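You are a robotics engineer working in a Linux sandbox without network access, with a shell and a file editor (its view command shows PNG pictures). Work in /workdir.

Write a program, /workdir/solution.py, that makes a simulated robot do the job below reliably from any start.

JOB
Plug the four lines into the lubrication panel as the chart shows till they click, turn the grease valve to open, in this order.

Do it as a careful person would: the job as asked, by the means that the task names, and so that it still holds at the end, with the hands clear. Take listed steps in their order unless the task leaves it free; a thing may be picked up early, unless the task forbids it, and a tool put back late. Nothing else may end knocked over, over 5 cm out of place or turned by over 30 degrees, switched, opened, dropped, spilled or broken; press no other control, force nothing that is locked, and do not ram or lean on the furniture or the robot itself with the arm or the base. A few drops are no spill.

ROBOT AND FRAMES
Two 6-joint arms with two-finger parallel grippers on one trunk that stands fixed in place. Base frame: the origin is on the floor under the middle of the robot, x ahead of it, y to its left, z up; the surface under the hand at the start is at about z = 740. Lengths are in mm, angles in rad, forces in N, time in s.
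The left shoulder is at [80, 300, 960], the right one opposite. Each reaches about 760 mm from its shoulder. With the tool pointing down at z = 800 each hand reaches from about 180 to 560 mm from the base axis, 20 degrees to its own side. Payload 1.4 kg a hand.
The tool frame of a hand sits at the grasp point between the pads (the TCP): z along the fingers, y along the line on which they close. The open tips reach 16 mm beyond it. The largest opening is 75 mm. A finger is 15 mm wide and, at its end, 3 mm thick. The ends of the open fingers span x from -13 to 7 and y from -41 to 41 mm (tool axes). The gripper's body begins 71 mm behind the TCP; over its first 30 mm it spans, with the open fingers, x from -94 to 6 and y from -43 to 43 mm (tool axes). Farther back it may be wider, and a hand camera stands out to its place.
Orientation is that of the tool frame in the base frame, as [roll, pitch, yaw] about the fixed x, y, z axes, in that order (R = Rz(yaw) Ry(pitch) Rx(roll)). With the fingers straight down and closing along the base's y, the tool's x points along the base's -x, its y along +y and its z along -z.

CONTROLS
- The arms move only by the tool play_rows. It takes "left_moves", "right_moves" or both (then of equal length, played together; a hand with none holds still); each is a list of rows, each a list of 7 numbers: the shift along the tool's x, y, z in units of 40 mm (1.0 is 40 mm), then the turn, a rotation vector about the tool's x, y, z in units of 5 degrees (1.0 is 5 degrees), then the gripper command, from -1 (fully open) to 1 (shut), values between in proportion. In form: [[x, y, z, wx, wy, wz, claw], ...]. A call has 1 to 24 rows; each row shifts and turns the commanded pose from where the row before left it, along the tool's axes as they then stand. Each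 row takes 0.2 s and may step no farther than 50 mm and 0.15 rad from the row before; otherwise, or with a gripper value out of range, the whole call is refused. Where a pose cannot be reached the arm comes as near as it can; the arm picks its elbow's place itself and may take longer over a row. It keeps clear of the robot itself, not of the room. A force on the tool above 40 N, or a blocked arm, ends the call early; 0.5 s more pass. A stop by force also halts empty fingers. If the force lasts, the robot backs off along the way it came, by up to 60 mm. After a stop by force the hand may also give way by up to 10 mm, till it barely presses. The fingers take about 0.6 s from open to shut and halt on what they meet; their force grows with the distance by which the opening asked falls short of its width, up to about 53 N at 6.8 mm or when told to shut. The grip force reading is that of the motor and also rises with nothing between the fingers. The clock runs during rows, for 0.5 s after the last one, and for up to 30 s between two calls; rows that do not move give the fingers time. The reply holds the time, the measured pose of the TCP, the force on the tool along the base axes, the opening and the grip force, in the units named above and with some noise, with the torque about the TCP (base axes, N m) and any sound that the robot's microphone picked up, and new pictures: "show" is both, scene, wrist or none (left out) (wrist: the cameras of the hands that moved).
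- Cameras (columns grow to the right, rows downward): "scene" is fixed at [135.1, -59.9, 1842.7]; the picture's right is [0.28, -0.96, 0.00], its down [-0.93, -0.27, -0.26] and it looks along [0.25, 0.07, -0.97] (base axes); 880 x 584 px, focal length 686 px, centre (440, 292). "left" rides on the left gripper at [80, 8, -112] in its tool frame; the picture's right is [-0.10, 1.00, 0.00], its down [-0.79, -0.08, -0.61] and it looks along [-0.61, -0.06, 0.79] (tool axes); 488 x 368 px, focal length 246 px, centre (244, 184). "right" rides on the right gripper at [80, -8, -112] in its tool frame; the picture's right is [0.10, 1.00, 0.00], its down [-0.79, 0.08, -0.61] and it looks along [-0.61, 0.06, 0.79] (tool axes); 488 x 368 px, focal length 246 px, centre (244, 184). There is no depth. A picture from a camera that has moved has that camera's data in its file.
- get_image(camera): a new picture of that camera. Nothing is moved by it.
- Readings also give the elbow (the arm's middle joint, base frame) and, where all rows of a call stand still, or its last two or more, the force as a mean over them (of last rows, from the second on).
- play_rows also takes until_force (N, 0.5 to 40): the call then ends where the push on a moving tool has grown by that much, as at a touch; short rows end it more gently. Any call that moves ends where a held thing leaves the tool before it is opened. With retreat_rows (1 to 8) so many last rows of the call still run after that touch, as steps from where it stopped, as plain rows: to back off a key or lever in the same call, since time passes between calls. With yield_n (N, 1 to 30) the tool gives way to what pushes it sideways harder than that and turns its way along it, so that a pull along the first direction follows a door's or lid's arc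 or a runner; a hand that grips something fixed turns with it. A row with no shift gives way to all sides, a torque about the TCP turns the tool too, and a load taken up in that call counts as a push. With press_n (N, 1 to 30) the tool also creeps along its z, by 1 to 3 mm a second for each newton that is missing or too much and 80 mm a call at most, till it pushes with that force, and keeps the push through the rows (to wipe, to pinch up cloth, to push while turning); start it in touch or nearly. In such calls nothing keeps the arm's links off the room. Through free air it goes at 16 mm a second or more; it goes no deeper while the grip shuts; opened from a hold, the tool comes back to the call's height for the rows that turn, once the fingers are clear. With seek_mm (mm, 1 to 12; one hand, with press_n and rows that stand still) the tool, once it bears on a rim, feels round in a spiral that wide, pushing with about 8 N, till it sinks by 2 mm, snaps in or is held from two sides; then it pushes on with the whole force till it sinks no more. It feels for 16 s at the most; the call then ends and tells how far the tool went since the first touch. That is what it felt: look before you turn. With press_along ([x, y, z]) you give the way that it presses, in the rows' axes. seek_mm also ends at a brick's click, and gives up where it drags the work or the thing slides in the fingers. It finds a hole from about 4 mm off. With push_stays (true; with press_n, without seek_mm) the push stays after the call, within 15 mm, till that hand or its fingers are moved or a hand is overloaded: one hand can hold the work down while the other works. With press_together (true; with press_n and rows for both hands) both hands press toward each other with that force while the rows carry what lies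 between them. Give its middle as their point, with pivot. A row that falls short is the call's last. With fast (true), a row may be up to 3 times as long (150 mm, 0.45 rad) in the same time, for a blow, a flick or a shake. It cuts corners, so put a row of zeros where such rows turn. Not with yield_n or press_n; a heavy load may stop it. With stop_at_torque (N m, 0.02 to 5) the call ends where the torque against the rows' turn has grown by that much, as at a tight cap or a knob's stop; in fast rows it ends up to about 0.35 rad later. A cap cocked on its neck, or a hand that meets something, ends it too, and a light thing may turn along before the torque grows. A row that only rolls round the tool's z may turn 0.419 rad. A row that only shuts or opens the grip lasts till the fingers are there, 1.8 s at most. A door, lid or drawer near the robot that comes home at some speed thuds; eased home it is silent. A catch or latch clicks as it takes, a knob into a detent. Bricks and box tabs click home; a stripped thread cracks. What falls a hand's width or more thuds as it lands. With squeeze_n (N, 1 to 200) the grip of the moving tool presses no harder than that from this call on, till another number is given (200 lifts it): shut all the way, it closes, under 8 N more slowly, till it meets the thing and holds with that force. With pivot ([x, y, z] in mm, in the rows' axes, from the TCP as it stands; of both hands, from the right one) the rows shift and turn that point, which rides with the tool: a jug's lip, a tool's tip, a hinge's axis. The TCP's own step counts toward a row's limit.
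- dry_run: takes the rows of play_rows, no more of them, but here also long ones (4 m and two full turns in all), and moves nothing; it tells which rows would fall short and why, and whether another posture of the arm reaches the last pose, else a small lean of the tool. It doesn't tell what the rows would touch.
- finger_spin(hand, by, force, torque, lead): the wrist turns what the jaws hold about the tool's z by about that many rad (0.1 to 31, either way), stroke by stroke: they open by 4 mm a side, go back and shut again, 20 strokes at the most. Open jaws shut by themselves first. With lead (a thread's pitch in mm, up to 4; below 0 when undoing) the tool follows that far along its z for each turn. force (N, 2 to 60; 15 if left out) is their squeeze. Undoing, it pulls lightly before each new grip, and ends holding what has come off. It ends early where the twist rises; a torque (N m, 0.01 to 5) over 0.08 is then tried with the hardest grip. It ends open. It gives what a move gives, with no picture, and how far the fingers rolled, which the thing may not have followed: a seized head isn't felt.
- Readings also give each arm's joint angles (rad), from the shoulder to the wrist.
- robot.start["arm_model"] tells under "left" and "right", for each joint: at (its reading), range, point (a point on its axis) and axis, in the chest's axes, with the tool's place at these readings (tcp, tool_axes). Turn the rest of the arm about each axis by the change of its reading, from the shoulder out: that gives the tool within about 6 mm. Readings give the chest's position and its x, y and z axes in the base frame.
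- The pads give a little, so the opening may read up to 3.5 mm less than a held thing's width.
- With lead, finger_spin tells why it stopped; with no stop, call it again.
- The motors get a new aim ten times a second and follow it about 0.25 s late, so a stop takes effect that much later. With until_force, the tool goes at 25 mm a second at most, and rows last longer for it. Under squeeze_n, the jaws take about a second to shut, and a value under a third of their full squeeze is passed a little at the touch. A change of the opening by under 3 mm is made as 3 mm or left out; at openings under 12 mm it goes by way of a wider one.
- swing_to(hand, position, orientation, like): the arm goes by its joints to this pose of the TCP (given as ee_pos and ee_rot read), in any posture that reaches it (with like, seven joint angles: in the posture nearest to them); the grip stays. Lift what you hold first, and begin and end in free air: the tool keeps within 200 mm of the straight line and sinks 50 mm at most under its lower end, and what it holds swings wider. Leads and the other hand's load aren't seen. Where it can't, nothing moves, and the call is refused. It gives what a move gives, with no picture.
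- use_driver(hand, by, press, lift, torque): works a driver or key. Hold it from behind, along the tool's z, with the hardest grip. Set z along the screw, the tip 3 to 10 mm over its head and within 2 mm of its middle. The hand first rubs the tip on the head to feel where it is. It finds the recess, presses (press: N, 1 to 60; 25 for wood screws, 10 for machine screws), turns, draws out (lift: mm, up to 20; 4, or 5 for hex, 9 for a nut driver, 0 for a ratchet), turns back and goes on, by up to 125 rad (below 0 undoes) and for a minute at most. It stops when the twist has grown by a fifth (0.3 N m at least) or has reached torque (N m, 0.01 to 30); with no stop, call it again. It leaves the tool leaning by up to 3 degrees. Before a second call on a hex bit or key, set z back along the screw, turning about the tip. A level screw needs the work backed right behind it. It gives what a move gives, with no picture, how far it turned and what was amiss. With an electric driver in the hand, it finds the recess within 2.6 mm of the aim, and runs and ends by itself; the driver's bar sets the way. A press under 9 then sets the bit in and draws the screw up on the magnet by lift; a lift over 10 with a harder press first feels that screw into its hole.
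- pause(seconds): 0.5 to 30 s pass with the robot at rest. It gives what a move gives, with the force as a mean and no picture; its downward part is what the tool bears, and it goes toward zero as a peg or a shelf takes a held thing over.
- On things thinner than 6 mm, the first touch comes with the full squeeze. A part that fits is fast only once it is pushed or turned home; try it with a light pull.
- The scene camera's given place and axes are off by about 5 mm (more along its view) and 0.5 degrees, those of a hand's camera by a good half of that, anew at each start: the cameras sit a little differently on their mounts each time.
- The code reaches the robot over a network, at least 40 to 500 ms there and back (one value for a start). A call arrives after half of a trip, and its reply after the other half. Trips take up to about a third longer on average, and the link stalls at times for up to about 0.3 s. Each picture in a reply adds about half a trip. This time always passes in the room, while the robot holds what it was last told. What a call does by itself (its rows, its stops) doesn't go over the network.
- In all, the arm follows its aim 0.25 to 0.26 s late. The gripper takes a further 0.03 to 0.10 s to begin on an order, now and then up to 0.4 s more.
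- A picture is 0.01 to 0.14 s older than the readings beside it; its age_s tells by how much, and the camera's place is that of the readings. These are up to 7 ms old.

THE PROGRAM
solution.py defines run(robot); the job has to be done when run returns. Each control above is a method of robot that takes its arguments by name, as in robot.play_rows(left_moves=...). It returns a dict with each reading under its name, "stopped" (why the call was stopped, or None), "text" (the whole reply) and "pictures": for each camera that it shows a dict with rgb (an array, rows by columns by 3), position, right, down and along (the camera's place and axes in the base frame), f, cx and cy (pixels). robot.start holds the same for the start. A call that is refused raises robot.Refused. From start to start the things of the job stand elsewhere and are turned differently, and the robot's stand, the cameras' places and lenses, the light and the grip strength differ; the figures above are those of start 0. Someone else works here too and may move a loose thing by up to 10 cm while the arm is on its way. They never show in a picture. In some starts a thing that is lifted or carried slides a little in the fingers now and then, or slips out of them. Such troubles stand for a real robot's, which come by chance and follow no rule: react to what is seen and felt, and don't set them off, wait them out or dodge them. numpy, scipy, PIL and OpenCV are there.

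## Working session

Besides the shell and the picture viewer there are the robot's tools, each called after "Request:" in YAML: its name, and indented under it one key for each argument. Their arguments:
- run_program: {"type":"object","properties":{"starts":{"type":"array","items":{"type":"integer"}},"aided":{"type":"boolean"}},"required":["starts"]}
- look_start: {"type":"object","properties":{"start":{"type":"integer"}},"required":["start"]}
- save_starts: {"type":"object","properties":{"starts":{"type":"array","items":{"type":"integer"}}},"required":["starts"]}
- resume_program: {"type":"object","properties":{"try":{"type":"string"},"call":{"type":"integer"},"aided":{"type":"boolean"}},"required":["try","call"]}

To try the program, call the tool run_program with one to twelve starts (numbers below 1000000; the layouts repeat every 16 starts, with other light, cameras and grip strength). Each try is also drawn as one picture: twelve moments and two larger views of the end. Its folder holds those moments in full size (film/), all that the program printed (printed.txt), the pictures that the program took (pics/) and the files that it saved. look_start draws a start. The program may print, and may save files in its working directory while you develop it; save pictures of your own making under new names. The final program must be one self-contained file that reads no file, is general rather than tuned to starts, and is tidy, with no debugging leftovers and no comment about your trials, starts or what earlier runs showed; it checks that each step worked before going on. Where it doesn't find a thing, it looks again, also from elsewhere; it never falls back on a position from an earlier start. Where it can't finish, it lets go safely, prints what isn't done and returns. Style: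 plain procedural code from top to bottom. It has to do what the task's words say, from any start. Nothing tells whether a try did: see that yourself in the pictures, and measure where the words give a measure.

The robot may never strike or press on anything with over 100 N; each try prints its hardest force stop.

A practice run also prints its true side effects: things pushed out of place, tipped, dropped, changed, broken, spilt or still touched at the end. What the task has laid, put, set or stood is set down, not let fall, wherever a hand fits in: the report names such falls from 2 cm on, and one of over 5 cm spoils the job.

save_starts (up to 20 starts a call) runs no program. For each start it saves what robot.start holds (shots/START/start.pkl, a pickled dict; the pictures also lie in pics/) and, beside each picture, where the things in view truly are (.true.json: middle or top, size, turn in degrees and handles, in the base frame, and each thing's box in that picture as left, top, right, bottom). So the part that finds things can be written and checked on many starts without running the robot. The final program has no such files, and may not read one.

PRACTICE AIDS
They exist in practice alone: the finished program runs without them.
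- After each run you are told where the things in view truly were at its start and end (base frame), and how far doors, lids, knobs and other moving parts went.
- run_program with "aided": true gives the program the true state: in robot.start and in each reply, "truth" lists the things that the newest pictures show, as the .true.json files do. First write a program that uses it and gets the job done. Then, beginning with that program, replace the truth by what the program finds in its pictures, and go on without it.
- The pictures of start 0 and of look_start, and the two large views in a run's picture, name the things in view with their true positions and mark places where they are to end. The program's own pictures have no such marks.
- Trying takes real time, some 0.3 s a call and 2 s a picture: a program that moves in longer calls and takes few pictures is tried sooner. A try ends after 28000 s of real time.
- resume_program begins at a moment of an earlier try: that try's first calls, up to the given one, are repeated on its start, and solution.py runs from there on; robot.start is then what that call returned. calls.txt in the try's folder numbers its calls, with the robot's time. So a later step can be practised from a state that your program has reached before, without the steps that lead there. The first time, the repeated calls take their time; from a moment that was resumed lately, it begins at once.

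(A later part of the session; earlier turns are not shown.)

Request:
run_program:
  starts: [1,2,3,4,5,7,9,14]
  aided: true

```text
start 1: the program ran to its end; ended at 727 s after 498 calls; force stops 2, the hardest at 40 N; side effects: none; picture: runs/018_start1/film.png
truly, at the start (base frame, mm): red grease line middle [495.0, 10.0, 744.0]; red line plug middle [501.0, 263.0, 747.0], turned 176.0 degrees; red line plug middle [540.0, -237.0, 747.0], turned 17.0 degrees; yellow grease line middle [467.0, 149.0, 744.0]; yellow line plug middle [455.0, 403.0, 747.0], turned 94.0 degrees; yellow line plug middle [481.0, -105.0, 747.0], turned 94.0 degrees; blue grease line middle [398.0, 180.0, 744.0]; blue line plug middle [392.0, 433.0, 747.0], turned 90.0 degrees; blue line plug middle [404.0, -74.0, 747.0], turned 90.0 degrees; green grease line middle [315.0, 180.0, 744.0]; green line plug middle [316.0, -74.0, 747.0], turned 91.0 degrees; grease valve middle [590.0, 67.0, 826.0], turned to 0.0 degrees (shut 0.0, open 90.0); safety goggles middle [550.0, -580.0, 672.0], turned -60.0 degrees
truly, at the end (base frame, mm): red grease line middle [375.0, 217.0, 765.0]; red line plug middle [510.0, 177.0, 790.0], turned 90.0 degrees; red line plug middle [502.0, 261.0, 789.0], turned 89.0 degrees; yellow grease line middle [387.0, 212.0, 773.0]; yellow line plug middle [510.0, 88.0, 790.0], turned 102.0 degrees; yellow line plug middle [506.0, 335.0, 790.0], turned -43.0 degrees; blue grease line middle [388.0, 9.0, 771.0]; blue line plug middle [509.0, -115.0, 790.0], turned -95.0 degrees; blue line plug middle [509.0, 133.0, 790.0], turned -92.0 degrees; green grease line middle [379.0, 5.0, 765.0]; green line plug middle [508.0, -40.0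, 790.0], turned 63.0 degrees; green line plug middle [510.0, 43.0, 790.0], turned -96.0 degrees; grease valve middle [633.0, 110.0, 826.0], turned to 90.0 degrees (shut 0.0, open 90.0); safety goggles middle [550.0, -580.0, 672.0], turned -60.0 degrees
truly, parts that move: grease valve turns from 0 (shut) to 90 (open) degrees: 0 at the start, 0 to 90 on the way, 90 at the end
valve True
[0, 1, 2, 3, 4, 5, 6, 7]

start 2: the program ran to its end; ended at 1091 s after 803 calls; force stops 4, the hardest at 40 N; side effects: none; picture: runs/018_start2/film.png
truly, at the start (base frame, mm): red grease line middle [406.0, -74.0, 744.0]; red line plug middle [406.0, 180.0, 747.0], turned 91.0 degrees; red line plug middle [404.0, -328.0, 747.0], turned 81.0 degrees; yellow grease line middle [394.0, 42.0, 744.0]; yellow line plug middle [402.0, 296.0, 747.0], turned 95.0 degrees; yellow line plug middle [386.0, -212.0, 747.0], turned 87.0 degrees; blue grease line middle [331.0, 26.0, 744.0]; blue line plug middle [345.0, 280.0, 747.0], turned 86.0 degrees; blue line plug middle [317.0, -227.0, 747.0], turned 86.0 degrees; green grease line middle [227.0, -15.0, 744.0]; green line plug middle [239.0, 238.0, 747.0], turned 89.0 degrees; green line plug middle [216.0, -269.0, 747.0], turned 88.0 degrees; grease valve middle [490.0, 17.0, 826.0], turned to 0.0 degrees (shut 0.0, open 90.0); safety goggles middle [450.0, -630.0, 672.0], turned -60.0 degrees; grease line chart middle [750.0, 94.0, 873.0], turned -82.0 degrees
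truly, at the end (base frame, mm): red grease line middle [279.0, 165.0, 766.0]; red line plug middle [410.0, 210.0, 790.0], turned -90.0 degrees; red line plug middle [410.0, 127.0, 790.0], turned -125.0 degrees; yellow grease line middle [288.0, 162.0, 773.0]; yellow line plug middle [410.0, 38.0, 790.0], turned -90.0 degrees; yellow line plug middle [410.0, 285.0, 790.0], turned 88.0 degrees; blue grease line middle [288.0, -42.0, 772.0]; blue line plug middle [410.0, -165.0, 790.0], turned 90.0 degrees; blue line plug middle [410.0, 82.0, 790.0], turned 111.0 degrees; green grease line middle [279.0, -43.0, 766.0]; green line plug middle [409.0, -90.0, 790.0], turned 78.0 degrees; green line plug middle [409.0, -7.0, 790.0], turned -119.0 degrees; grease valve middle [533.0, 60.0, 826.0], turned to 90.0 degrees (shut 0.0, open 90.0); safety goggles middle [450.0, -630.0, 672.0], turned -60.0 degrees
truly, parts that move: grease valve turns from 0 (shut) to 90 (open) degrees: 0 at the start, 0 to 90 on the way, 90 at the end
valve True
[0, 1, 2, 3, 4, 5, 6, 7]

start 3: the program ran to its end; ended at 846 s after 531 calls; force stops 4, the hardest at 43 N; side effects: none; picture: runs/018_start3/film.png
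truly, at the start (base frame, mm): red grease line middle [490.0, 55.0, 745.0]; red line plug middle [455.0, 305.0, 747.0], turned 137.0 degrees; red line plug middle [504.0, -197.0, 747.0], turned 50.0 degrees; yellow grease line middle [490.0, -97.0, 744.0]; yellow line plug middle [503.0, 157.0, 747.0], turned 91.0 degrees; yellow line plug middle [482.0, -351.0, 747.0], turned 89.0 degrees; blue grease line middle [471.0, 67.0, 746.0]; blue line plug middle [496.0, 318.0, 747.0], turned 83.0 degrees; blue line plug middle [440.0, -185.0, 747.0], turned 114.0 degrees; green grease line middle [341.0, 71.0, 744.0]; green line plug middle [346.0, 325.0, 747.0], turned 90.0 degrees; green line plug middle [337.0, -183.0, 747.0], turned 90.0 degrees; grease valve middle [590.0, -33.0, 826.0], turned to 0.0 degrees (shut 0.0, open 90.0); grease line chart middle [759.0, -131.0, 873.0], turned -91.0 degrees
truly, at the end (base frame, mm): red grease line middle [382.0, 105.0, 764.0]; red line plug middle [509.0, 77.0, 790.0], turned 82.0 degrees; red line plug middle [508.0, 160.0, 790.0], turned 91.0 degrees; yellow grease line middle [390.0, 101.0, 777.0]; yellow line plug middle [509.0, -12.0, 790.0], turned -90.0 degrees; yellow line plug middle [509.0, 235.0, 790.0], turned -90.0 degrees; blue grease line middle [388.0, -95.0, 772.0]; blue line plug middle [510.0, -215.0, 790.0], turned 90.0 degrees; blue line plug middle [510.0, 32.0, 790.0], turned 90.0 degrees; green grease line middle [378.0, -99.0, 765.0]; green line plug middle [509.0, -140.0, 790.0], turned 72.0 degrees; green line plug middle [509.0, -57.0, 790.0], turned 109.0 degrees; grease valve middle [633.0, 10.0, 826.0], turned to 90.0 degrees (shut 0.0, open 90.0); safety goggles middle [550.0, -680.0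, 672.0], turned -60.0 degrees
truly, parts that move: grease valve turns from 0 (shut) to 90 (open) degrees: 0 at the start, 0 to 90 on the way, 90 at the end
valve True
[0, 1, 2, 3, 4, 5, 6, 7]

start 4: the program ran to its end; ended at 1189 s after 692 calls; force stops 0; side effects: none; picture: runs/018_start4/film.png
truly, at the start (base frame, mm): red grease line middle [451.0, -10.0, 744.0]; red line plug middle [443.0, 243.0, 747.0], turned 94.0 degrees; red line plug middle [460.0, -264.0, 747.0], turned 11.0 degrees; yellow grease line middle [335.0, -94.0, 744.0]; yellow line plug middle [319.0, 160.0, 747.0], turned 100.0 degrees; yellow line plug middle [351.0, -347.0, 747.0], turned 92.0 degrees; blue grease line middle [422.0, -91.0, 744.0]; blue line plug middle [379.0, 160.0, 747.0], turned 100.0 degrees; blue line plug middle [465.0, -341.0, 747.0], turned 109.0 degrees; green grease line middle [288.0, 51.0, 744.0]; green line plug middle [309.0, 304.0, 747.0], turned 87.0 degrees; green line plug middle [269.0, -202.0, 747.0], turned 86.0 degrees; grease valve middle [540.0, -83.0, 826.0], turned to 0.0 degrees (shut 0.0, open 90.0)
truly, at the end (base frame, mm): red grease line middle [329.0, 66.0, 766.0]; red line plug middle [459.0, 27.0, 790.0], turned 42.0 degrees; red line plug middle [459.0, 110.0, 790.0], turned 110.0 degrees; yellow grease line middle [339.0, 62.0, 773.0]; yellow line plug middle [460.0, 185.0, 790.0], turned 91.0 degrees; yellow line plug middle [459.0, -63.0, 790.0], turned 90.0 degrees; blue grease line middle [338.0, -142.0, 771.0]; blue line plug middle [459.0, -265.0, 790.0], turned 73.0 degrees; blue line plug middle [459.0, -17.0, 790.0], turned -152.0 degrees; green grease line middle [328.0, -141.0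, 766.0]; green line plug middle [457.0, -190.0, 790.0], turned 90.0 degrees; green line plug middle [460.0, -107.0, 790.0], turned 91.0 degrees; grease valve middle [583.0, -40.0, 826.0], turned to 89.8 degrees (shut 0.0, open 90.0); safety goggles middle [500.0, -730.0, 672.0], turned -60.0 degrees
truly, parts that move: grease valve turns from 0 (shut) to 90 (open) degrees: 0 at the start, 0 to 89.8 on the way, 89.8 at the end
valve True
[0, 1, 2, 3, 4, 5, 6, 7]

start 5: the program ran to its end; ended at 655 s after 408 calls; force stops 0; side effects: none; picture: runs/018_start5/film.png
truly, at the start (base frame, mm): red grease line middle [512.0, -185.0, 744.0]; red line plug middle [511.0, 70.0, 747.0], turned 83.0 degrees; red line plug middle [520.0, -438.0, 747.0], turned 83.0 degrees; yellow grease line middle [415.0, -7.0, 744.0]; yellow line plug middle [389.0, 243.0, 747.0], turned 111.0 degrees; yellow line plug middle [383.0, -256.0, 747.0], turned 76.0 degrees; blue grease line middle [441.0, -82.0, 745.0]; blue line plug middle [463.0, 171.0, 747.0], turned 92.0 degrees; blue line plug middle [403.0, -332.0, 747.0], turned -101.0 degrees; green grease line middle [397.0, -155.0, 745.0]; green line plug middle [345.0, 93.0, 747.0], turned 63.0 degrees; green line plug middle [461.0, -400.0, 747.0], turned 44.0 degrees; grease valve middle [590.0, -133.0, 826.0], turned to 0.0 degrees (shut 0.0, open 90.0); grease line chart middle [844.0, -244.0, 873.0], turned -89.0 degrees
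truly, at the end (base frame, mm): red grease line middle [512.0, -185.0, 744.0]; red line plug middle [511.0, 70.0, 747.0], turned 83.0 degrees; red line plug middle [520.0, -438.0, 747.0], turned 83.0 degrees; yellow grease line middle [389.0, 12.0, 767.0]; yellow line plug middle [509.0, -113.0, 790.0], turned -88.0 degrees; yellow line plug middle [508.0, 135.0, 790.0], turned 173.0 degrees; blue grease line middle [386.0, -192.0, 770.0]; blue line plug middle [507.0, -315.0, 790.0], turned -47.0 degrees; blue line plug middle [508.0, -68.0, 789.0], turned 169.0 degrees; green grease line middle [377.0, -196.0, 765.0]; green line plug middle [508.0, -240.0, 790.0], turned -66.0 degrees; green line plug middle [508.0, -157.0, 790.0], turned 96.0 degrees; grease valve middle [590.0, -133.0, 826.0], turned to 0.0 degrees (shut 0.0, open 90.0); safety goggles middle [550.0, -780.0, 672.0], turned -60.0 degrees
truly, parts that move: grease valve turns from 0 (shut) to 90 (open) degrees: 0 at the start, 0 to 0 on the way, 0 at the end
[0, 3, 4, 5, 6, 7]

start 7: the program ran to its end; ended at 753 s after 456 calls; force stops 0; side effects: none; picture: runs/018_start7/film.png
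truly, at the start (base frame, mm): red grease line middle [454.0, -115.0, 744.0]; red line plug middle [459.0, 137.0, 747.0], turned 51.0 degrees; red line plug middle [485.0, -363.0, 747.0], turned 118.0 degrees; yellow grease line middle [413.0, 51.0, 745.0]; yellow line plug middle [479.0, 294.0, 747.0], turned -97.0 degrees; yellow line plug middle [376.0, -198.0, 747.0], turned 126.0 degrees; blue grease line middle [471.0, 123.0, 744.0]; blue line plug middle [442.0, 375.0, 747.0], turned 85.0 degrees; blue line plug middle [509.0, -128.0, 747.0], turned 97.0 degrees; green grease line middle [413.0, 29.0, 747.0]; green line plug middle [385.0, 278.0, 747.0], turned 76.0 degrees; green line plug middle [498.0, -208.0, 747.0], turned -85.0 degrees; grease valve middle [590.0, -33.0, 826.0], turned to 0.0 degrees (shut 0.0, open 90.0)
truly, at the end (base frame, mm): red grease line middle [379.0, 115.0, 766.0]; red line plug middle [510.0, 77.0, 790.0], turned 39.0 degrees; red line plug middle [510.0, 160.0, 790.0], turned 105.0 degrees; yellow grease line middle [388.0, 113.0, 773.0]; yellow line plug middle [510.0, -12.0, 790.0], turned -48.0 degrees; yellow line plug middle [510.0, 235.0, 790.0], turned 50.0 degrees; blue grease line middle [388.0, -92.0, 771.0]; blue line plug middle [510.0, -215.0, 790.0], turned 83.0 degrees; blue line plug middle [509.0, 32.0, 790.0], turned 155.0 degrees; green grease line middle [379.0, -91.0, 765.0]; green line plug middle [509.0, -140.0, 790.0], turned 57.0 degrees; green line plug middle [510.0, -57.0, 790.0], turned -93.0 degrees; grease valve middle [633.0, 10.0, 826.0], turned to 90.0 degrees (shut 0.0, open 90.0); safety goggles middle [550.0, -680.0, 672.0], turned -60.0 degrees
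truly, parts that move: grease valve turns from 0 (shut) to 90 (open) degrees: 0 at the start, 0 to 90 on the way, 90 at the end
valve True
[0, 1, 2, 3, 4, 5, 6, 7]

start 9: the program ran to its end; ended at 635 s after 485 calls; force stops 0; side effects: none; picture: runs/018_start9/film.png
truly, at the start (base frame, mm): red grease line middle [461.0, -28.0, 745.0]; red line plug middle [511.0, 220.0, 747.0], turned 99.0 degrees; red line plug middle [426.0, -278.0, 747.0], turned 127.0 degrees; yellow grease line middle [378.0, 248.0, 748.0]; yellow line plug middle [472.0, 282.0, 747.0], turned -12.0 degrees; yellow line plug middle [426.0, 420.0, 747.0], turned -39.0 degrees; blue grease line middle [471.0, -11.0, 744.0]; blue line plug middle [443.0, 241.0, 747.0], turned 76.0 degrees; blue line plug middle [515.0, -260.0, 747.0], turned 74.0 degrees; green grease line middle [343.0, -42.0, 744.0]; green line plug middle [342.0, 212.0, 747.0], turned 81.0 degrees; green line plug middle [346.0, -296.0, 747.0], turned 90.0 degrees; grease valve middle [590.0, 17.0, 826.0], turned to 0.0 degrees (shut 0.0, open 90.0); safety goggles middle [550.0, -630.0, 672.0], turned -60.0 degrees
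truly, at the end (base frame, mm): red grease line middle [379.0, 164.0, 766.0]; red line plug middle [510.0, 127.0, 790.0], turned -79.0 degrees; red line plug middle [509.0, 210.0, 790.0], turned -146.0 degrees; yellow grease line middle [387.0, 161.0, 773.0]; yellow line plug middle [510.0, 285.0, 790.0], turned -90.0 degrees; yellow line plug middle [508.0, 37.0, 790.0], turned -90.0 degrees; blue grease line middle [388.0, -42.0, 772.0]; blue line plug middle [510.0, -165.0, 790.0], turned 95.0 degrees; blue line plug middle [509.0, 82.0, 790.0], turned -95.0 degrees; green grease line middle [378.0, -43.0, 765.0]; green line plug middle [508.0, -90.0, 790.0], turned 41.0 degrees; green line plug middle [508.0, -7.0, 790.0], turned -137.0 degrees; grease valve middle [633.0, 60.0, 826.0], turned to 90.0 degrees (shut 0.0, open 90.0); safety goggles middle [550.0, -630.0, 672.0], turned -60.0 degrees
truly, parts that move: grease valve turns from 0 (shut) to 90 (open) degrees: 0 at the start, 0 to 90 on the way, 90 at the end
valve True
[0, 1, 2, 3, 4, 5, 6, 7]

start 14: the program ran to its end; ended at 840 s after 541 calls; force stops 0; side effects: none; picture: runs/018_start14/film.png
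truly, at the start (base frame, mm): red grease line middle [374.0, -33.0, 746.0]; red line plug middle [237.0, -13.0, 747.0], turned 147.0 degrees; red line plug middle [410.0, -251.0, 747.0], turned 179.0 degrees; yellow grease line middle [376.0, 153.0, 744.0]; yellow line plug middle [419.0, 404.0, 747.0], turned 80.0 degrees; yellow line plug middle [340.0, -98.0, 747.0], turned 74.0 degrees; blue grease line middle [342.0, 86.0, 744.0]; blue line plug middle [365.0, 339.0, 747.0], turned 84.0 degrees; blue line plug middle [321.0, -167.0, 747.0], turned 83.0 degrees; green grease line middle [220.0, 28.0, 744.0]; green line plug middle [228.0, 282.0, 747.0], turned 101.0 degrees; green line plug middle [216.0, -226.0, 747.0], turned 91.0 degrees; grease valve middle [490.0, 17.0, 826.0], turned to 0.0 degrees (shut 0.0, open 90.0); grease line chart middle [693.0, -117.0, 873.0], turned -93.0 degrees; safety goggles middle [450.0, -630.0, 672.0], turned -60.0 degrees
truly, at the end (base frame, mm): red grease line middle [280.0, 167.0, 766.0]; red line plug middle [410.0, 127.0, 790.0], turned -89.0 degrees; red line plug middle [409.0, 210.0, 790.0], turned -91.0 degrees; yellow grease line middle [288.0, 163.0, 773.0]; yellow line plug middle [410.0, 37.0, 790.0], turned 86.0 degrees; yellow line plug middle [410.0, 285.0, 790.0], turned 75.0 degrees; blue grease line middle [288.0, -41.0, 771.0]; blue line plug middle [409.0, -165.0, 790.0], turned 89.0 degrees; blue line plug middle [410.0, 83.0, 790.0], turned -174.0 degrees; green grease line middle [279.0, -43.0, 766.0]; green line plug middle [410.0, -90.0, 790.0], turned 89.0 degrees; green line plug middle [409.0, -7.0, 790.0], turned -151.0 degrees; grease valve middle [533.0, 60.0, 826.0], turned to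 90.0 degrees (shut 0.0, open 90.0); safety goggles middle [450.0, -630.0, 672.0], turned -60.0 degrees
truly, parts that move: grease valve turns from 0 (shut) to 90 (open) degrees: 0 at the start, 0 to 90 on the way, 90 at the end
valve True
[0, 1, 2, 3, 4, 5, 6, 7]
```

```bash
cd /workdir && ls dev && wc -l dev/p*.py && cat dev/mk.sh dev/tr.sh dev/e13.py dev/devtools.py
```

```text
allv.pkl
base.py
c1.py
c2.py
c3.py
c4.py
data.py
devtools.py
e1.py
e10.py
e11.py
e12.py
e13.py
e2.py
e3.py
e4.py
e5.py
e6.py
e7.py
e8.py
e9.py
inhand.py
k1.py
k2.py
lib.py
m1.py
m2.py
m3.py
m4.py
m5.py
mk.sh
mkset.py
old_p3.py
p1_arm.py
p2_panel.py
p3_plug.py
p4_hand.py
p5_job.py
p6_valve.py
p7_run.py
rc0.pkl
rc1.pkl
rc10.pkl
rc11.pkl
rc12.pkl
rc13.pkl
rc14.pkl
rc15.pkl
rc2.pkl
rc3.pkl
rc4.pkl
rc5.pkl
rc6.pkl
rc7.pkl
rc8.pkl
rc9.pkl
recal.py
set.pkl
sh2.py
sheet.py
t1.py
t10.py
t11.py
t12.py
t13.py
t14.py
t15.py
t16.py
t17.py
t18.py
t19.py
t2.py
t20.py
t21.py
t22.py
t23.py
t24.py
t25.py
t3.py
t4.py
t5.py
t6.py
t7.py
t8.py
t9.py
tex.png
tr.sh
views.pkl
w.py
  270 dev/p1_arm.py
  191 dev/p2_panel.py
  183 dev/p3_plug.py
  291 dev/p4_hand.py
  149 dev/p5_job.py
   56 dev/p6_valve.py
   81 dev/p7_run.py
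 1221 total
#!/bin/bash
# usage: mk.sh part... : builds solution.py
cd /workdir; cat "$@" > solution.py; python3 -m py_compile solution.py && wc -l solution.py
#!/bin/bash
# tr.sh RUN START [from-pattern] : compact trace
sed -E 's/np\.float(32|64)//g; s/array//g; s/ +/ /g; s/\[ /[/g; s/ \]/]/g; s/stopped in row [0-9]+ \((left|right) hand\): the arm was blocked; the commanded pose is now the measured one/BLK/; s/([0-9]\.[0-9]{2})[0-9]+/\1/g; s/heard: //' /workdir/runs/$1_start$2/trace.txt | grep -v '^lever' | awk '{ if ($1=="=="||$1=="seen"||$1=="line") printf "\n"; printf "%s; ", $0 }' | sed -E 's/ #[0-9]+; ([a-z])/; \1/g'; echo
def run2(robot):
    st=robot.start
    cell=dict(arms=[make_arm(robot,'left'),make_arm(robot,'right')],seated=set(),tried=[])
    o,s=find_panel_roughly([view_of(st['pictures']['scene'])])
    cell['origin']=cell['rough_origin']=o; cell['table']=NOMINAL_TABLE
    for arm in cell['arms']: calibrate(cell,arm)
    o=cell['origin']; META.update(origin=o,table=cell['table'],errors=[a['errors'] for a in cell['arms']])
    if plug_lines(cell): print('valve',open_valve(cell))
    print(sorted(cell['seated']))
# ---- development only
import pickle, time
np.set_printoptions(suppress=True, linewidth=170, precision=2)
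LOG = []; CALLS = []; META = {}
_look = look
def look(arm, tag=''):
    import inspect
    v = _look(arm)
    v['tag'] = tag or inspect.stack()[1].function; v['hand'] = arm['name']; v['errors'] = arm['errors'].copy(); v['n'] = len(LOG)
    v['truth'] = arm.get('reply', {}).get('truth'); v['t'] = arm.get('reply', {}).get('t')
    LOG.append(v)
    return v
_note = note_reply
def note_reply(arm, reply):
    _note(arm, reply); arm['reply'] = reply
    if 'aim' in arm: CALLS.append(dict(h=arm['name'], aim=arm['aim'], read=arm['read'], q=arm['q'], f=arm['force'], m=reply[arm['name'] + '_moment'], t=reply['t'], stopped=reply['stopped'], text=reply['text'], w=arm['width'], n=len(LOG)))
def dump(**extra):
    for v in LOG:
        for k in ('colours','edges','clear'): v.pop(k,None)
    pickle.dump((LOG, dict(META, calls=CALLS)), open('log.pkl', 'wb'))
def run(robot):
    try: run2(robot)
    finally: dump()
def extra(r): return [l for l in r['text'].split('\n') if not l.startswith(('left_','right_','chest','t:','left joints','right joints','stops so far'))]
KP=np.array([80,80,80,10,10,10.])
def qaim(arm):
    q=arm['q'].copy()
    for _ in range(30):
        p,Q,ax,pt=forward(arm,q); miss=np.r_[(arm['aim'][0]-p)/300,turn_of(arm['aim'][1]@Q.T)]
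        q=q+np.linalg.solve(np.r_[np.cross(ax,p-pt).T/300,ax.T],miss)*0.7
    return q

TRACE=[]
def trace(*a):
    TRACE.append(' '.join(('%.2f'%x if isinstance(x,float) else str(x)) for x in a)+' #%d'%len(LOG)); open('trace.txt','a').write(TRACE[-1]+'\n')
def snap(cell,tag='scene'):
    r=cell['arms'][0]['robot'].get_image(camera='scene'); LOG.append(dict(view_of(r['pictures']['scene']),tag=tag,truth=r.get('truth')))
```

```bash
cd /workdir && cat dev/p1_arm.py dev/p2_panel.py
```

```text
"""Plugs the four grease lines into the lubrication panel as its chart shows, then opens the grease valve.

Lengths are in mm. Headings and tilts are in degrees: heading 0 is straight ahead, and a tilted hand
points forward and down, which keeps its wedge-shaped fingers off the panel.
"""
import itertools

import cv2
import numpy as np
from scipy.optimize import least_squares
from scipy.spatial.transform import Rotation

UP = np.array([0.0, 0.0, 1.0])
AHEAD = np.array([1.0, 0.0, 0.0])

# The panel, measured from the middle of its row of sockets.
SOCKET_Y = np.array([225, 150, 67.5, 22.5, -22.5, -67.5, -150, -225])
SOCKET_HEIGHT = 50.0
VALVE_PIVOT = np.array([70.0, 0.0, 36.0])
LEVER_HALF_WIDTH = 10.0
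NOMINAL_TABLE = 740.0

# What the hands must keep off, as boxes: base plate, blocks, their nipples, reservoir, and the room's sides.
OBSTACLES = np.array([[(-6, -285, -60), (135, 285, -42)], [(-3, -257, -60), (60, 257, 22)],
                      [(10, -240, -60), (40, -135, 40)], [(10, 135, -60), (40, 240, 40)],
                      [(40, 75, -60), (115, 145, 108)], [(-500, 545, -60), (500, 900, 900)],
                      [(-500, -900, -60), (500, -560, 100)]], float)

# The chart: each line's outlet and its bearing, as places in the row of sockets.
SOCKET_NAMES = ['HEAD', 'DRIVE', '1', '2', '3', '4', 'IDLER', 'TAIL']
CHART = dict(red=('1', 'DRIVE'), blue=('2', 'TAIL'), yellow=('3', 'HEAD'), green=('4', 'IDLER'))
LINES = {colour: [SOCKET_NAMES.index(name) for name in ends] for colour, ends in CHART.items()}

# A plug's parts as (place along it from its middle, radius).
BOOT = [(-26, 4), (-20, 6), (-12, 6)]
NUT = [(-12, 8.08), (10, 8.08)]
PIN = [(10, 2.75), (24.5, 2.75), (26, 1.2)]

# The arms: moving joints, their errors, and the hand.
JOINTS = [0, 1, 3, 4, 5, 6]
ERROR_SPREAD = np.r_[0.5, 0.5, 0.5, 4.0, 2.0, 3.0, [2.5] * 3, [0.3] * 3, [1.5] * 3]
SAG_PER_NM = np.radians([0.0, 0.05, 0.015, 0.35, 0.9, 0.0])
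STIFFNESS = np.array([80.0, 80.0, 80.0, 10.0, 10.0, 10.0])
BASE_PLAY = np.radians(0.11)
FULL_OPENING = 75.0
GRIP_OPENING = 28.0
GRIP_TILT = 25.0
GRIP_BEHIND = 14.5
HOSE_OPENING = 15.0
HOSE_SQUEEZE = 18.0
FULL_SQUEEZE = 200.0


# ---------------------------------------------------------------- geometry

def turn(vector):
    return cv2.Rodrigues(np.asarray(vector, float))[0]


def turn_of(matrix):
    return Rotation.from_matrix(matrix).as_rotvec()


def unit(vector):
    return vector / np.linalg.norm(vector)


def wrap(degrees):
    return (degrees + 180) % 360 - 180


def level(heading):
    return np.array([np.cos(np.radians(heading)), np.sin(np.radians(heading)), 0.0 * heading])


def heading_of(vector):
    return np.degrees(np.arctan2(vector[1], vector[0]))


def facing(heading, tilt, roll=0.0):
    """The tool's orientation for a heading, a tilt, and a roll about the heading."""
    return Rotation.from_euler('yxz', [-tilt, roll, heading], degrees=True).as_matrix() @ np.diag([-1.0, 1.0, -1.0])


# ---------------------------------------------------------------- arm model

def make_arm(robot, name):
    model = robot.start['arm_model'][name]
    chest = np.array(robot.start['chest position'])
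    axes = np.array(model['axis'], float)[JOINTS]
    arm = dict(robot=robot, name=name, side=1 if name == 'left' else -1,
               axes=axes / np.linalg.norm(axes, axis=1)[:, None], points=np.array(model['point'])[JOINTS] + chest,
               home=np.array(model['at'])[JOINTS], limits=np.array(model['range'])[JOINTS],
               home_tcp=np.array(model['tcp']) + chest,
               home_axes=Rotation.from_matrix(np.array(model['tool_axes']).T).as_matrix(),
               errors=np.zeros(len(ERROR_SPREAD)), shift=np.zeros(3), sightings=[], play=0.0, opening=FULL_OPENING,
               clicked=False)
    arm['q'] = arm['home']
    note_reply(arm, robot.start)
    arm['aim'] = arm['read']
    return arm


def forward(arm, q):
    """Tool position and axes as the motors would read them, with each joint's axis and a point on it."""
    rot, shift, axes, points = np.eye(3), np.zeros(3), [], []
    for axis, point, angle in zip(arm['axes'], arm['points'], q - arm['home']):
        axes.append(rot @ axis)
        points.append(rot @ point + shift)
        step = turn(axis * angle)
        shift = shift + rot @ (point - step @ point)
        rot = rot @ step
    return rot @ arm['home_tcp'] + shift, rot @ arm['home_axes'], np.array(axes), np.array(points)


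def posture(arm, q, play=0.0):
    """What the error model needs to know of a posture: the joints' lines, and their sag and play."""
    tcp, rot, axes, points = forward(arm, q)
    centres = np.array([(points[1] + points[2]) / 2, (points[2] + points[3]) / 2, points[4], points[5],
                        tcp + rot @ [-44, 0, -95]])
    weights = 9.81 * np.array([1.3, 0.9, 0.45, 0.4, 0.7])
    levers = np.array([weights[max(j - 1, 0):] @ (centres[max(j - 1, 0):] - points[j]) for j in range(6)])
    torques = (levers[:, 0] * axes[:, 1] - levers[:, 1] * axes[:, 0]) / 1000
    return dict(axes=axes, points=points, give=SAG_PER_NM * torques + np.r_[play, np.zeros(5)])


def bend(stance, errors, position, rot):
    """Moves a pose on the hand by the joints' errors."""
    angles = np.radians(errors[:6]) + stance['give']
    for j in range(5, -1, -1):
        step = turn(stance['axes'][j] * angles[j])
        position, rot = stance['points'][j] + step @ (position - stance['points'][j]), step @ rot
    return position, rot


def zero_shift(arm, errors):
    """The joints' errors leave the TCP nearly right in the home posture; this is the shift that says so."""
    stance = dict(axes=arm['axes'], points=arm['points'], give=np.zeros(6))
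    return arm['home_tcp'] - bend(stance, errors, arm['home_tcp'], np.eye(3))[0] + errors[12:15]


def true_pose(arm):
    position, rot = bend(posture(arm, arm['q'], arm['play']), arm['errors'], *arm['read'])
    return position + arm['shift'], rot


def solve_arm(arm, position, rot, q, margin=0.03):
    """Joint readings that bring the hand truly to a pose, or near it, and whether they get there."""
    low, high = arm['limits'][:, 0] + margin, arm['limits'][:, 1] - margin
    low[2] = 0.65
    give = None
    for _ in range(25):
        if give is None:
            give = np.radians(arm['errors'][:6]) + posture(arm, q, arm['play'])['give']
            fresh = True
        tcp, axes_now, axes, points = forward(arm, q + give)
        miss = np.r_[(position - arm['shift'] - tcp) / 300, turn_of(rot @ axes_now.T)]
        if np.abs(miss).max() < 2e-4:
            if fresh:
                return q, True
            give = None
            continue
        jacobian = np.r_[np.cross(axes, tcp - points).T / 300, axes.T]
        step = np.linalg.solve(jacobian.T @ jacobian + 1e-3 * np.eye(6), jacobian.T @ miss)
        before, q = q, np.clip(q + step * min(1.0, 0.5 / np.abs(step).max()), low, high)
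        fresh = False
        if np.abs(q - before).max() < 1e-5:
            break
    return q, False


def reaches(arm, position, rot, margin=0.08):
    """Whether the arm can take this pose with some room left in its joints."""
    azimuth = heading_of(position - arm['points'][0])
    seed = arm['home'].copy()
    seed[0] += np.radians(azimuth) * arm['axes'][0, 2]
    seed[5] += np.radians(np.clip(wrap(heading_of(np.cross(rot[:, 1], UP)) - azimuth), -110, 110)) * arm['axes'][5, 2]
    q, reached = solve_arm(arm, position, rot, seed, margin)
    return reached and 0.8 < q[2] < 2.55


# ---------------------------------------------------------------- moving

def note_reply(arm, reply):
    name = arm['name']
    q = np.array(reply[name + '_joint angles'])[JOINTS]
    arm['play'] = float(np.clip(arm['play'] - (q[0] - arm['q'][0]), -BASE_PLAY, BASE_PLAY))
    arm['q'] = q
    arm['read'] = (np.array(reply[name + '_ee_pos'], float),
                   Rotation.from_euler('xyz', reply[name + '_ee_rot']).as_matrix())
    arm['width'] = reply[name + '_gripper_width']
    arm['force'] = np.array(reply[name + '_ft_force'], float)
    arm['clicked'] = arm['clicked'] or 'snap' in reply.get('text', '')


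def play(arm, aims, show='none', **options):
    """Plays one row for each commanded pose, and returns the last reply."""
    rows, (position, rot) = [], arm['aim']
    claw = float(np.clip(1 - 2 * arm['opening'] / FULL_OPENING, -1, 1))
    for next_position, next_rot in aims:
        shift, twist = next_position - position, turn_of(rot.T @ next_rot)
        count = max(1, int(np.ceil(max(np.linalg.norm(shift) / 48, np.linalg.norm(twist) / 0.145))))
        for k in range(count):
            local = (rot @ turn(twist * k / count)).T @ shift / count
            rows.append([*map(float, local / 40), *map(float, np.degrees(twist) / count / 5), claw])
        position, rot = next_position, next_rot
    arm['aim'] = (position, rot)
    for first in range(0, len(rows), 24):
        reply = arm['robot'].play_rows(**{arm['name'] + '_moves': rows[first:first + 24]}, show=show, **options)
        note_reply(arm, reply)
        if reply['stopped'] or 'out of reach' in reply['text']:
            arm['aim'] = arm['read']
            break
    return reply


def hold(arm, rows=1, **options):
    return play(arm, [arm['aim']] * rows, **options)


def set_opening(arm, opening, rows=3, **options):
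    arm['opening'] = opening
    return hold(arm, rows, **options)


def move(arm, *poses, step=45.0):
    """Takes the hand along straight lines through true poses; tells whether it went unhindered."""
    (position, rot), q, aims = true_pose(arm), arm['q'], []
    for goal, goal_rot in poses:
        # The heading turns the way that the wrist can follow, which is not always the shorter one.
        ends = []
        for point, axes in ((position, rot), (goal, goal_rot)):
            azimuth, heading = heading_of(point - arm['points'][0]), heading_of(np.cross(axes[:, 1], UP))
            ends.append(np.radians(azimuth + wrap(heading - azimuth)))
        swing = ends[1] - ends[0]
        lean = turn_of(rot.T @ turn(-swing * UP) @ goal_rot)
        count = int(np.ceil(max(np.linalg.norm(goal - position) / step,
                                np.hypot(swing, np.linalg.norm(lean)) / (0.003 * step), 1)))
        for share in np.arange(1, count + 1) / count:
            q, _ = solve_arm(arm, position + share * (goal - position),
                             turn(share * swing * UP) @ rot @ turn(share * lean), q)
            aims.append(forward(arm, q)[:2])
        position, rot = goal, goal_rot
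    reply = play(arm, aims)
    (aim, aim_rot), (read, read_rot) = arm['aim'], arm['read']
    if np.linalg.norm(aim - read) > 7 or np.linalg.norm(turn_of(aim_rot.T @ read_rot)) > 0.02:
        arm['aim'] = arm['read']
    return not reply['stopped'] and np.linalg.norm(true_pose(arm)[0] - position) < 12


def nudge(arm, shift, twist=np.zeros(3), rows=1, **options):
    """Shifts and turns the commanded pose, in the base's axes."""
    position, rot = arm['aim']
    shares = np.arange(1, rows + 1) / rows
    return play(arm, [(position + shift * share, turn(twist * share) @ rot) for share in shares], **options)


def travel(cell, arm, position, rot):
    """Takes the empty hand up over everything on the table, across, and down to a pose."""
    start, start_rot = true_pose(arm)
    height = cell['table'] + 125
    return move(arm, (np.r_[start[:2], max(start[2], height)], start_rot),
                (np.r_[position[:2], max(position[2], height)], rot), (position, rot))


def park(cell, arm):
    side = arm['side']
    rest = np.array([300.0, side * np.clip(side * cell['origin'][1] + 380, 370, 470), cell['table'] + 135])
    if np.linalg.norm(true_pose(arm)[0] - rest) > 15:
        travel(cell, arm, rest, facing(0, -10))
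# ---------------------------------------------------------------- pictures

def view_of(picture):
    return dict(rgb=picture['rgb'], f=picture['f'], centre=np.array([picture['cx'], picture['cy']]) - 0.5,
                eye=np.array(picture['position'], float),
                axes=np.c_[picture['right'], picture['down'], picture['along']])


def place_camera(view, errors, shift):
    """Puts a hand camera's view where the arm's errors truly leave it."""
    eye, axes, tool = view['as_read']
    eye, axes = bend(view['stance'], errors, eye + tool @ errors[6:9],
                     turn(tool @ np.radians(errors[9:12])) @ axes)
    view['eye'], view['axes'] = eye + shift, axes


def look(arm):
    """A picture from the hand's camera, taken at rest."""
    view = view_of(hold(arm, show='wrist')['pictures'][arm['name']])
    view['as_read'] = (view['eye'], view['axes'], arm['read'][1])
    view['stance'] = posture(arm, arm['q'], arm['play'])
    view['tool'] = true_pose(arm)
    view['width'] = arm['width']
    place_camera(view, arm['errors'], arm['shift'])
    return view


def project(view, points):
    local = (points - view['eye']) @ view['axes']
    return local[..., :2] / np.maximum(local[..., 2:], 1.0) * view['f'] + view['centre']


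def in_picture(view, points):
    pixels = project(view, points)
    return ((pixels > 0) & (pixels < np.array(view['rgb'].shape[1::-1]) - 1)).all(-1)


def sample(image, pixels, method=cv2.INTER_LINEAR):
    """The image's values at a 2D array of pixels; zero outside it."""
    pixels = np.clip(pixels, -5000, 5000).astype(np.float32)
    return np.concatenate([cv2.remap(image, part[..., 0], part[..., 1], method)
                           for part in np.split(pixels, range(30000, len(pixels), 30000))])


def shares(rgb):
    """Each colour's share of a pixel's brightness."""
    rgb = rgb.astype(np.float32)
    return (rgb + 6) / (rgb.sum(-1, keepdims=True) + 18)


# ---------------------------------------------------------------- the panel

def find_panel_roughly(views):
    """Where the green blocks, the grey manifold and the red caps fit the pictures best, and how well."""
    bearings = SOCKET_Y[np.abs(SOCKET_Y) > 100]
    green = [(x, y + dy, z) for y in bearings for dy in (-19, 19) for x, z in ((0, -5), (0, 10), (32, 20), (45, 20))]
    grey = [(x, y, z) for y in (-88, -45, 0, 45, 88) for x, z in ((0, -20), (0, 10), (10, 20), (35, 20))]
    red = [(72, y, 43) for y in (-35, -50, -65)]
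    xs, ys = np.meshgrid(np.arange(340, 640, 5.0), np.arange(-260, 260, 5.0))
    origins = np.c_[xs.ravel(), ys.ravel(), np.full(xs.size, NOMINAL_TABLE + SOCKET_HEIGHT)]
    total = 0.0
    for view in views:
        r, g, b = shares(view['rgb']).transpose(2, 0, 1)
        maps = ((g - r > 0.04) & (g > b), (np.abs(r - b) < 0.07) & (g - r < 0.04), (r - g > 0.28))
        for mask, points, weight in zip(maps, (green, grey, red), (1.0, 0.3, 0.3)):
            blurred = cv2.GaussianBlur(mask.astype(np.float32), (0, 0), 2.5)
            total = total + weight * sample(blurred, project(view, origins[:, None] + points)).mean(1)
    return origins[total.argmax()], total.max() / len(views)


def face_picture(view, origin, ys, zs):
    """The view straightened onto the plane of the sockets."""
    y, z = np.meshgrid(ys, zs)
    points = origin + np.stack([0 * y, y, z], -1)
    return sample(view['rgb'], project(view, points), cv2.INTER_CUBIC).astype(np.float32)


def ring_likeness(face, scale):
    """How well each place of a straightened view looks like a socket: a dark hole in a brass ring."""
    def disc(radius):
        grid = np.arange(-round(radius * scale), round(radius * scale) + 1) / scale
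        return np.hypot(*np.meshgrid(grid, grid))

    radii = disc(5.4)
    pattern = np.where(radii < 3, 0, np.where(radii < 4.2, 1, 0.5)).astype(np.float32)
    pattern = cv2.GaussianBlur(pattern, (0, 0), 0.7 * scale)
    grey = cv2.GaussianBlur(face.mean(2), (0, 0), 0.5 * scale)
    likeness = cv2.matchTemplate(np.pad(grey, len(radii) // 2, 'edge'), pattern, cv2.TM_CCOEFF_NORMED)
    radii = disc(13)
    ring, around = 1.0 * ((radii > 4.5) & (radii < 7.5)), 1.0 * ((radii > 10) & (radii < 13))
    r, g, b = shares(face).transpose(2, 0, 1)
    brass = cv2.filter2D(r - b, -1, ring / ring.sum() - around / around.sum())
    on_green = cv2.filter2D(g - r, -1, around / around.sum()) > 0.04
    return likeness * (brass > 0.03), on_green


def match_socket_row(view, origin):
    """Tells the sockets apart in a view whose place is known only roughly: (socket, pixel) pairs."""
    ys, zs = np.arange(350, -350, -1.0), np.arange(100, -100, -1.0)
    likeness, on_green = ring_likeness(face_picture(view, origin, ys, zs), 1)
    rows, cols = np.nonzero((likeness == cv2.dilate(likeness, np.ones((9, 9)))) & (likeness > 0.45))
    keep = np.argsort(-likeness[rows, cols])[:14]
    rows, cols = rows[keep], cols[keep]
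    spots = ys[cols] + 1j * zs[rows]
    wrong_block = 100.0 * (on_green[rows, cols] != (np.abs(SOCKET_Y) > 100)[:, None])
    best, pairs = 0.0, []
    for a, b in itertools.permutations(range(len(spots)), 2):
        for s, t in itertools.combinations(range(8), 2):
            stretch = (spots[a] - spots[b]) / (SOCKET_Y[s] - SOCKET_Y[t])
            if abs(stretch - 1) > 0.3:
                continue
            expected = spots[a] + stretch * (SOCKET_Y - SOCKET_Y[s])
            gaps = np.abs(expected[:, None] - spots) + wrong_block
            found = np.nonzero(gaps.min(1) < 9)[0]
            score = (1 - gaps.min(1)[found] / 30).sum() - np.abs(expected - SOCKET_Y).mean() / 100
            if score > best:
                best, pairs = score, [(k, spots[gaps[k].argmin()]) for k in found]
    return [(k, project(view, origin + [0, spot.real, spot.imag])) for k, spot in pairs] if len(pairs) >= 4 else []


def sight_sockets(view, origin, within, sockets=range(8)):
    """The open sockets that show near their expected places, to a fraction of a pixel: (socket, pixel) pairs."""
    scale, pairs = 3, []
    offsets = np.arange((within + 13) * scale, -(within + 13) * scale - 1, -1) / scale
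    for k in sockets:
        face = face_picture(view, origin, SOCKET_Y[k] + offsets, offsets)
        likeness = ring_likeness(face, scale)[0][13 * scale:-13 * scale, 13 * scale:-13 * scale]
        i, j = np.unravel_index(likeness.argmax(), likeness.shape)
        if likeness[i, j] < 0.7 or min(i, j) == 0 or max(i, j) == len(likeness) - 1:
            continue
        row, col = likeness[i, j - 1:j + 2], likeness[i - 1:i + 2, j]
        dj, di = (0.5 * (v[0] - v[2]) / (v[0] - 2 * v[1] + v[2] - 1e-9) for v in (row, col))
        spot = origin + [0, SOCKET_Y[k] + within - (j + dj) / scale, within - (i + di) / scale]
        if in_picture(view, spot + [[0, 8, 8], [0, -8, -8], [0, 8, -8], [0, -8, 8]]).all():
            pairs.append((k, project(view, spot)))
    return pairs


def fit_arms(cell):
    """Fits both arms' errors and the panel's place to all the sockets sighted so far."""
    arms, size = cell['arms'], len(ERROR_SPREAD)

    def misses(x):
        origin = x[-3:]
        out = [(origin - cell['rough_origin']) / [30, 30, 5]]
        for n, arm in enumerate(arms):
            errors = x[n * size:(n + 1) * size]
            shift = zero_shift(arm, errors)
            out.append(errors / ERROR_SPREAD)
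            for view, pairs in arm['sightings']:
                place_camera(view, errors, shift)
                points = origin + np.array([[0, SOCKET_Y[k], 0] for k, _ in pairs])
                miss = (project(view, points) - [pixel for _, pixel in pairs]).ravel() / 0.5
                out.append(miss / (1 + (miss / 3) ** 2) ** 0.25)
        return np.concatenate(out)

    x = least_squares(misses, np.r_[arms[0]['errors'], arms[1]['errors'], cell['origin']], max_nfev=25,
                      x_scale=np.r_[ERROR_SPREAD, ERROR_SPREAD, 3, 3, 3], diff_step=None).x
    misses(x)
    cell['origin'], cell['table'] = x[-3:], x[-1] - SOCKET_HEIGHT
    for n, arm in enumerate(arms):
        arm['errors'] = x[n * size:(n + 1) * size]
        arm['shift'] = zero_shift(arm, arm['errors'])


def calibrate(cell, arm):
    """Looks at the sockets from several postures to learn where this arm's hand and camera truly are."""
    side, good = arm['side'], 0
    stations = [(-75, 45, 60, 0, 28, 0), (-60, 160, 50, 0, 30, 0), (-55, 130, 105, -28, 2, 0),
                (-70, 30, 70, 32, 22, 0), (-90, 185, 65, -42, 35, 0), (-130, 90, 100, 0, 12, 0),
                (-50, 110, 45, 8, 38, 12), (-50, 0, 60, -10, 22, -10),
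                (-60, 90, 50, 0, 30, 0), (-50, -30, 50, 0, 32, 0), (-60, 130, 80, 20, 15, 0)]
    for x, y, z, heading, tilt, roll in stations:
        position, rot = cell['origin'] + [x, side * y, z], facing(side * heading, tilt, side * roll)
        if good >= 7 or not reaches(arm, position, rot):
            continue
        move(arm, (position, rot))
        view = look(arm)
        pairs = (sight_sockets(view, cell['origin'], 14 if good > 2 else 22) if good
                 else match_socket_row(view, cell['origin']))
        if len(pairs) < 2:
            continue
        for _ in range(2):
            arm['sightings'] = arm['sightings'][:good] + [(view, pairs)]
            fit_arms(cell)
            pairs = sight_sockets(view, cell['origin'], 4) or pairs
        good += 1
    park(cell, arm)
    return good >= 3
```

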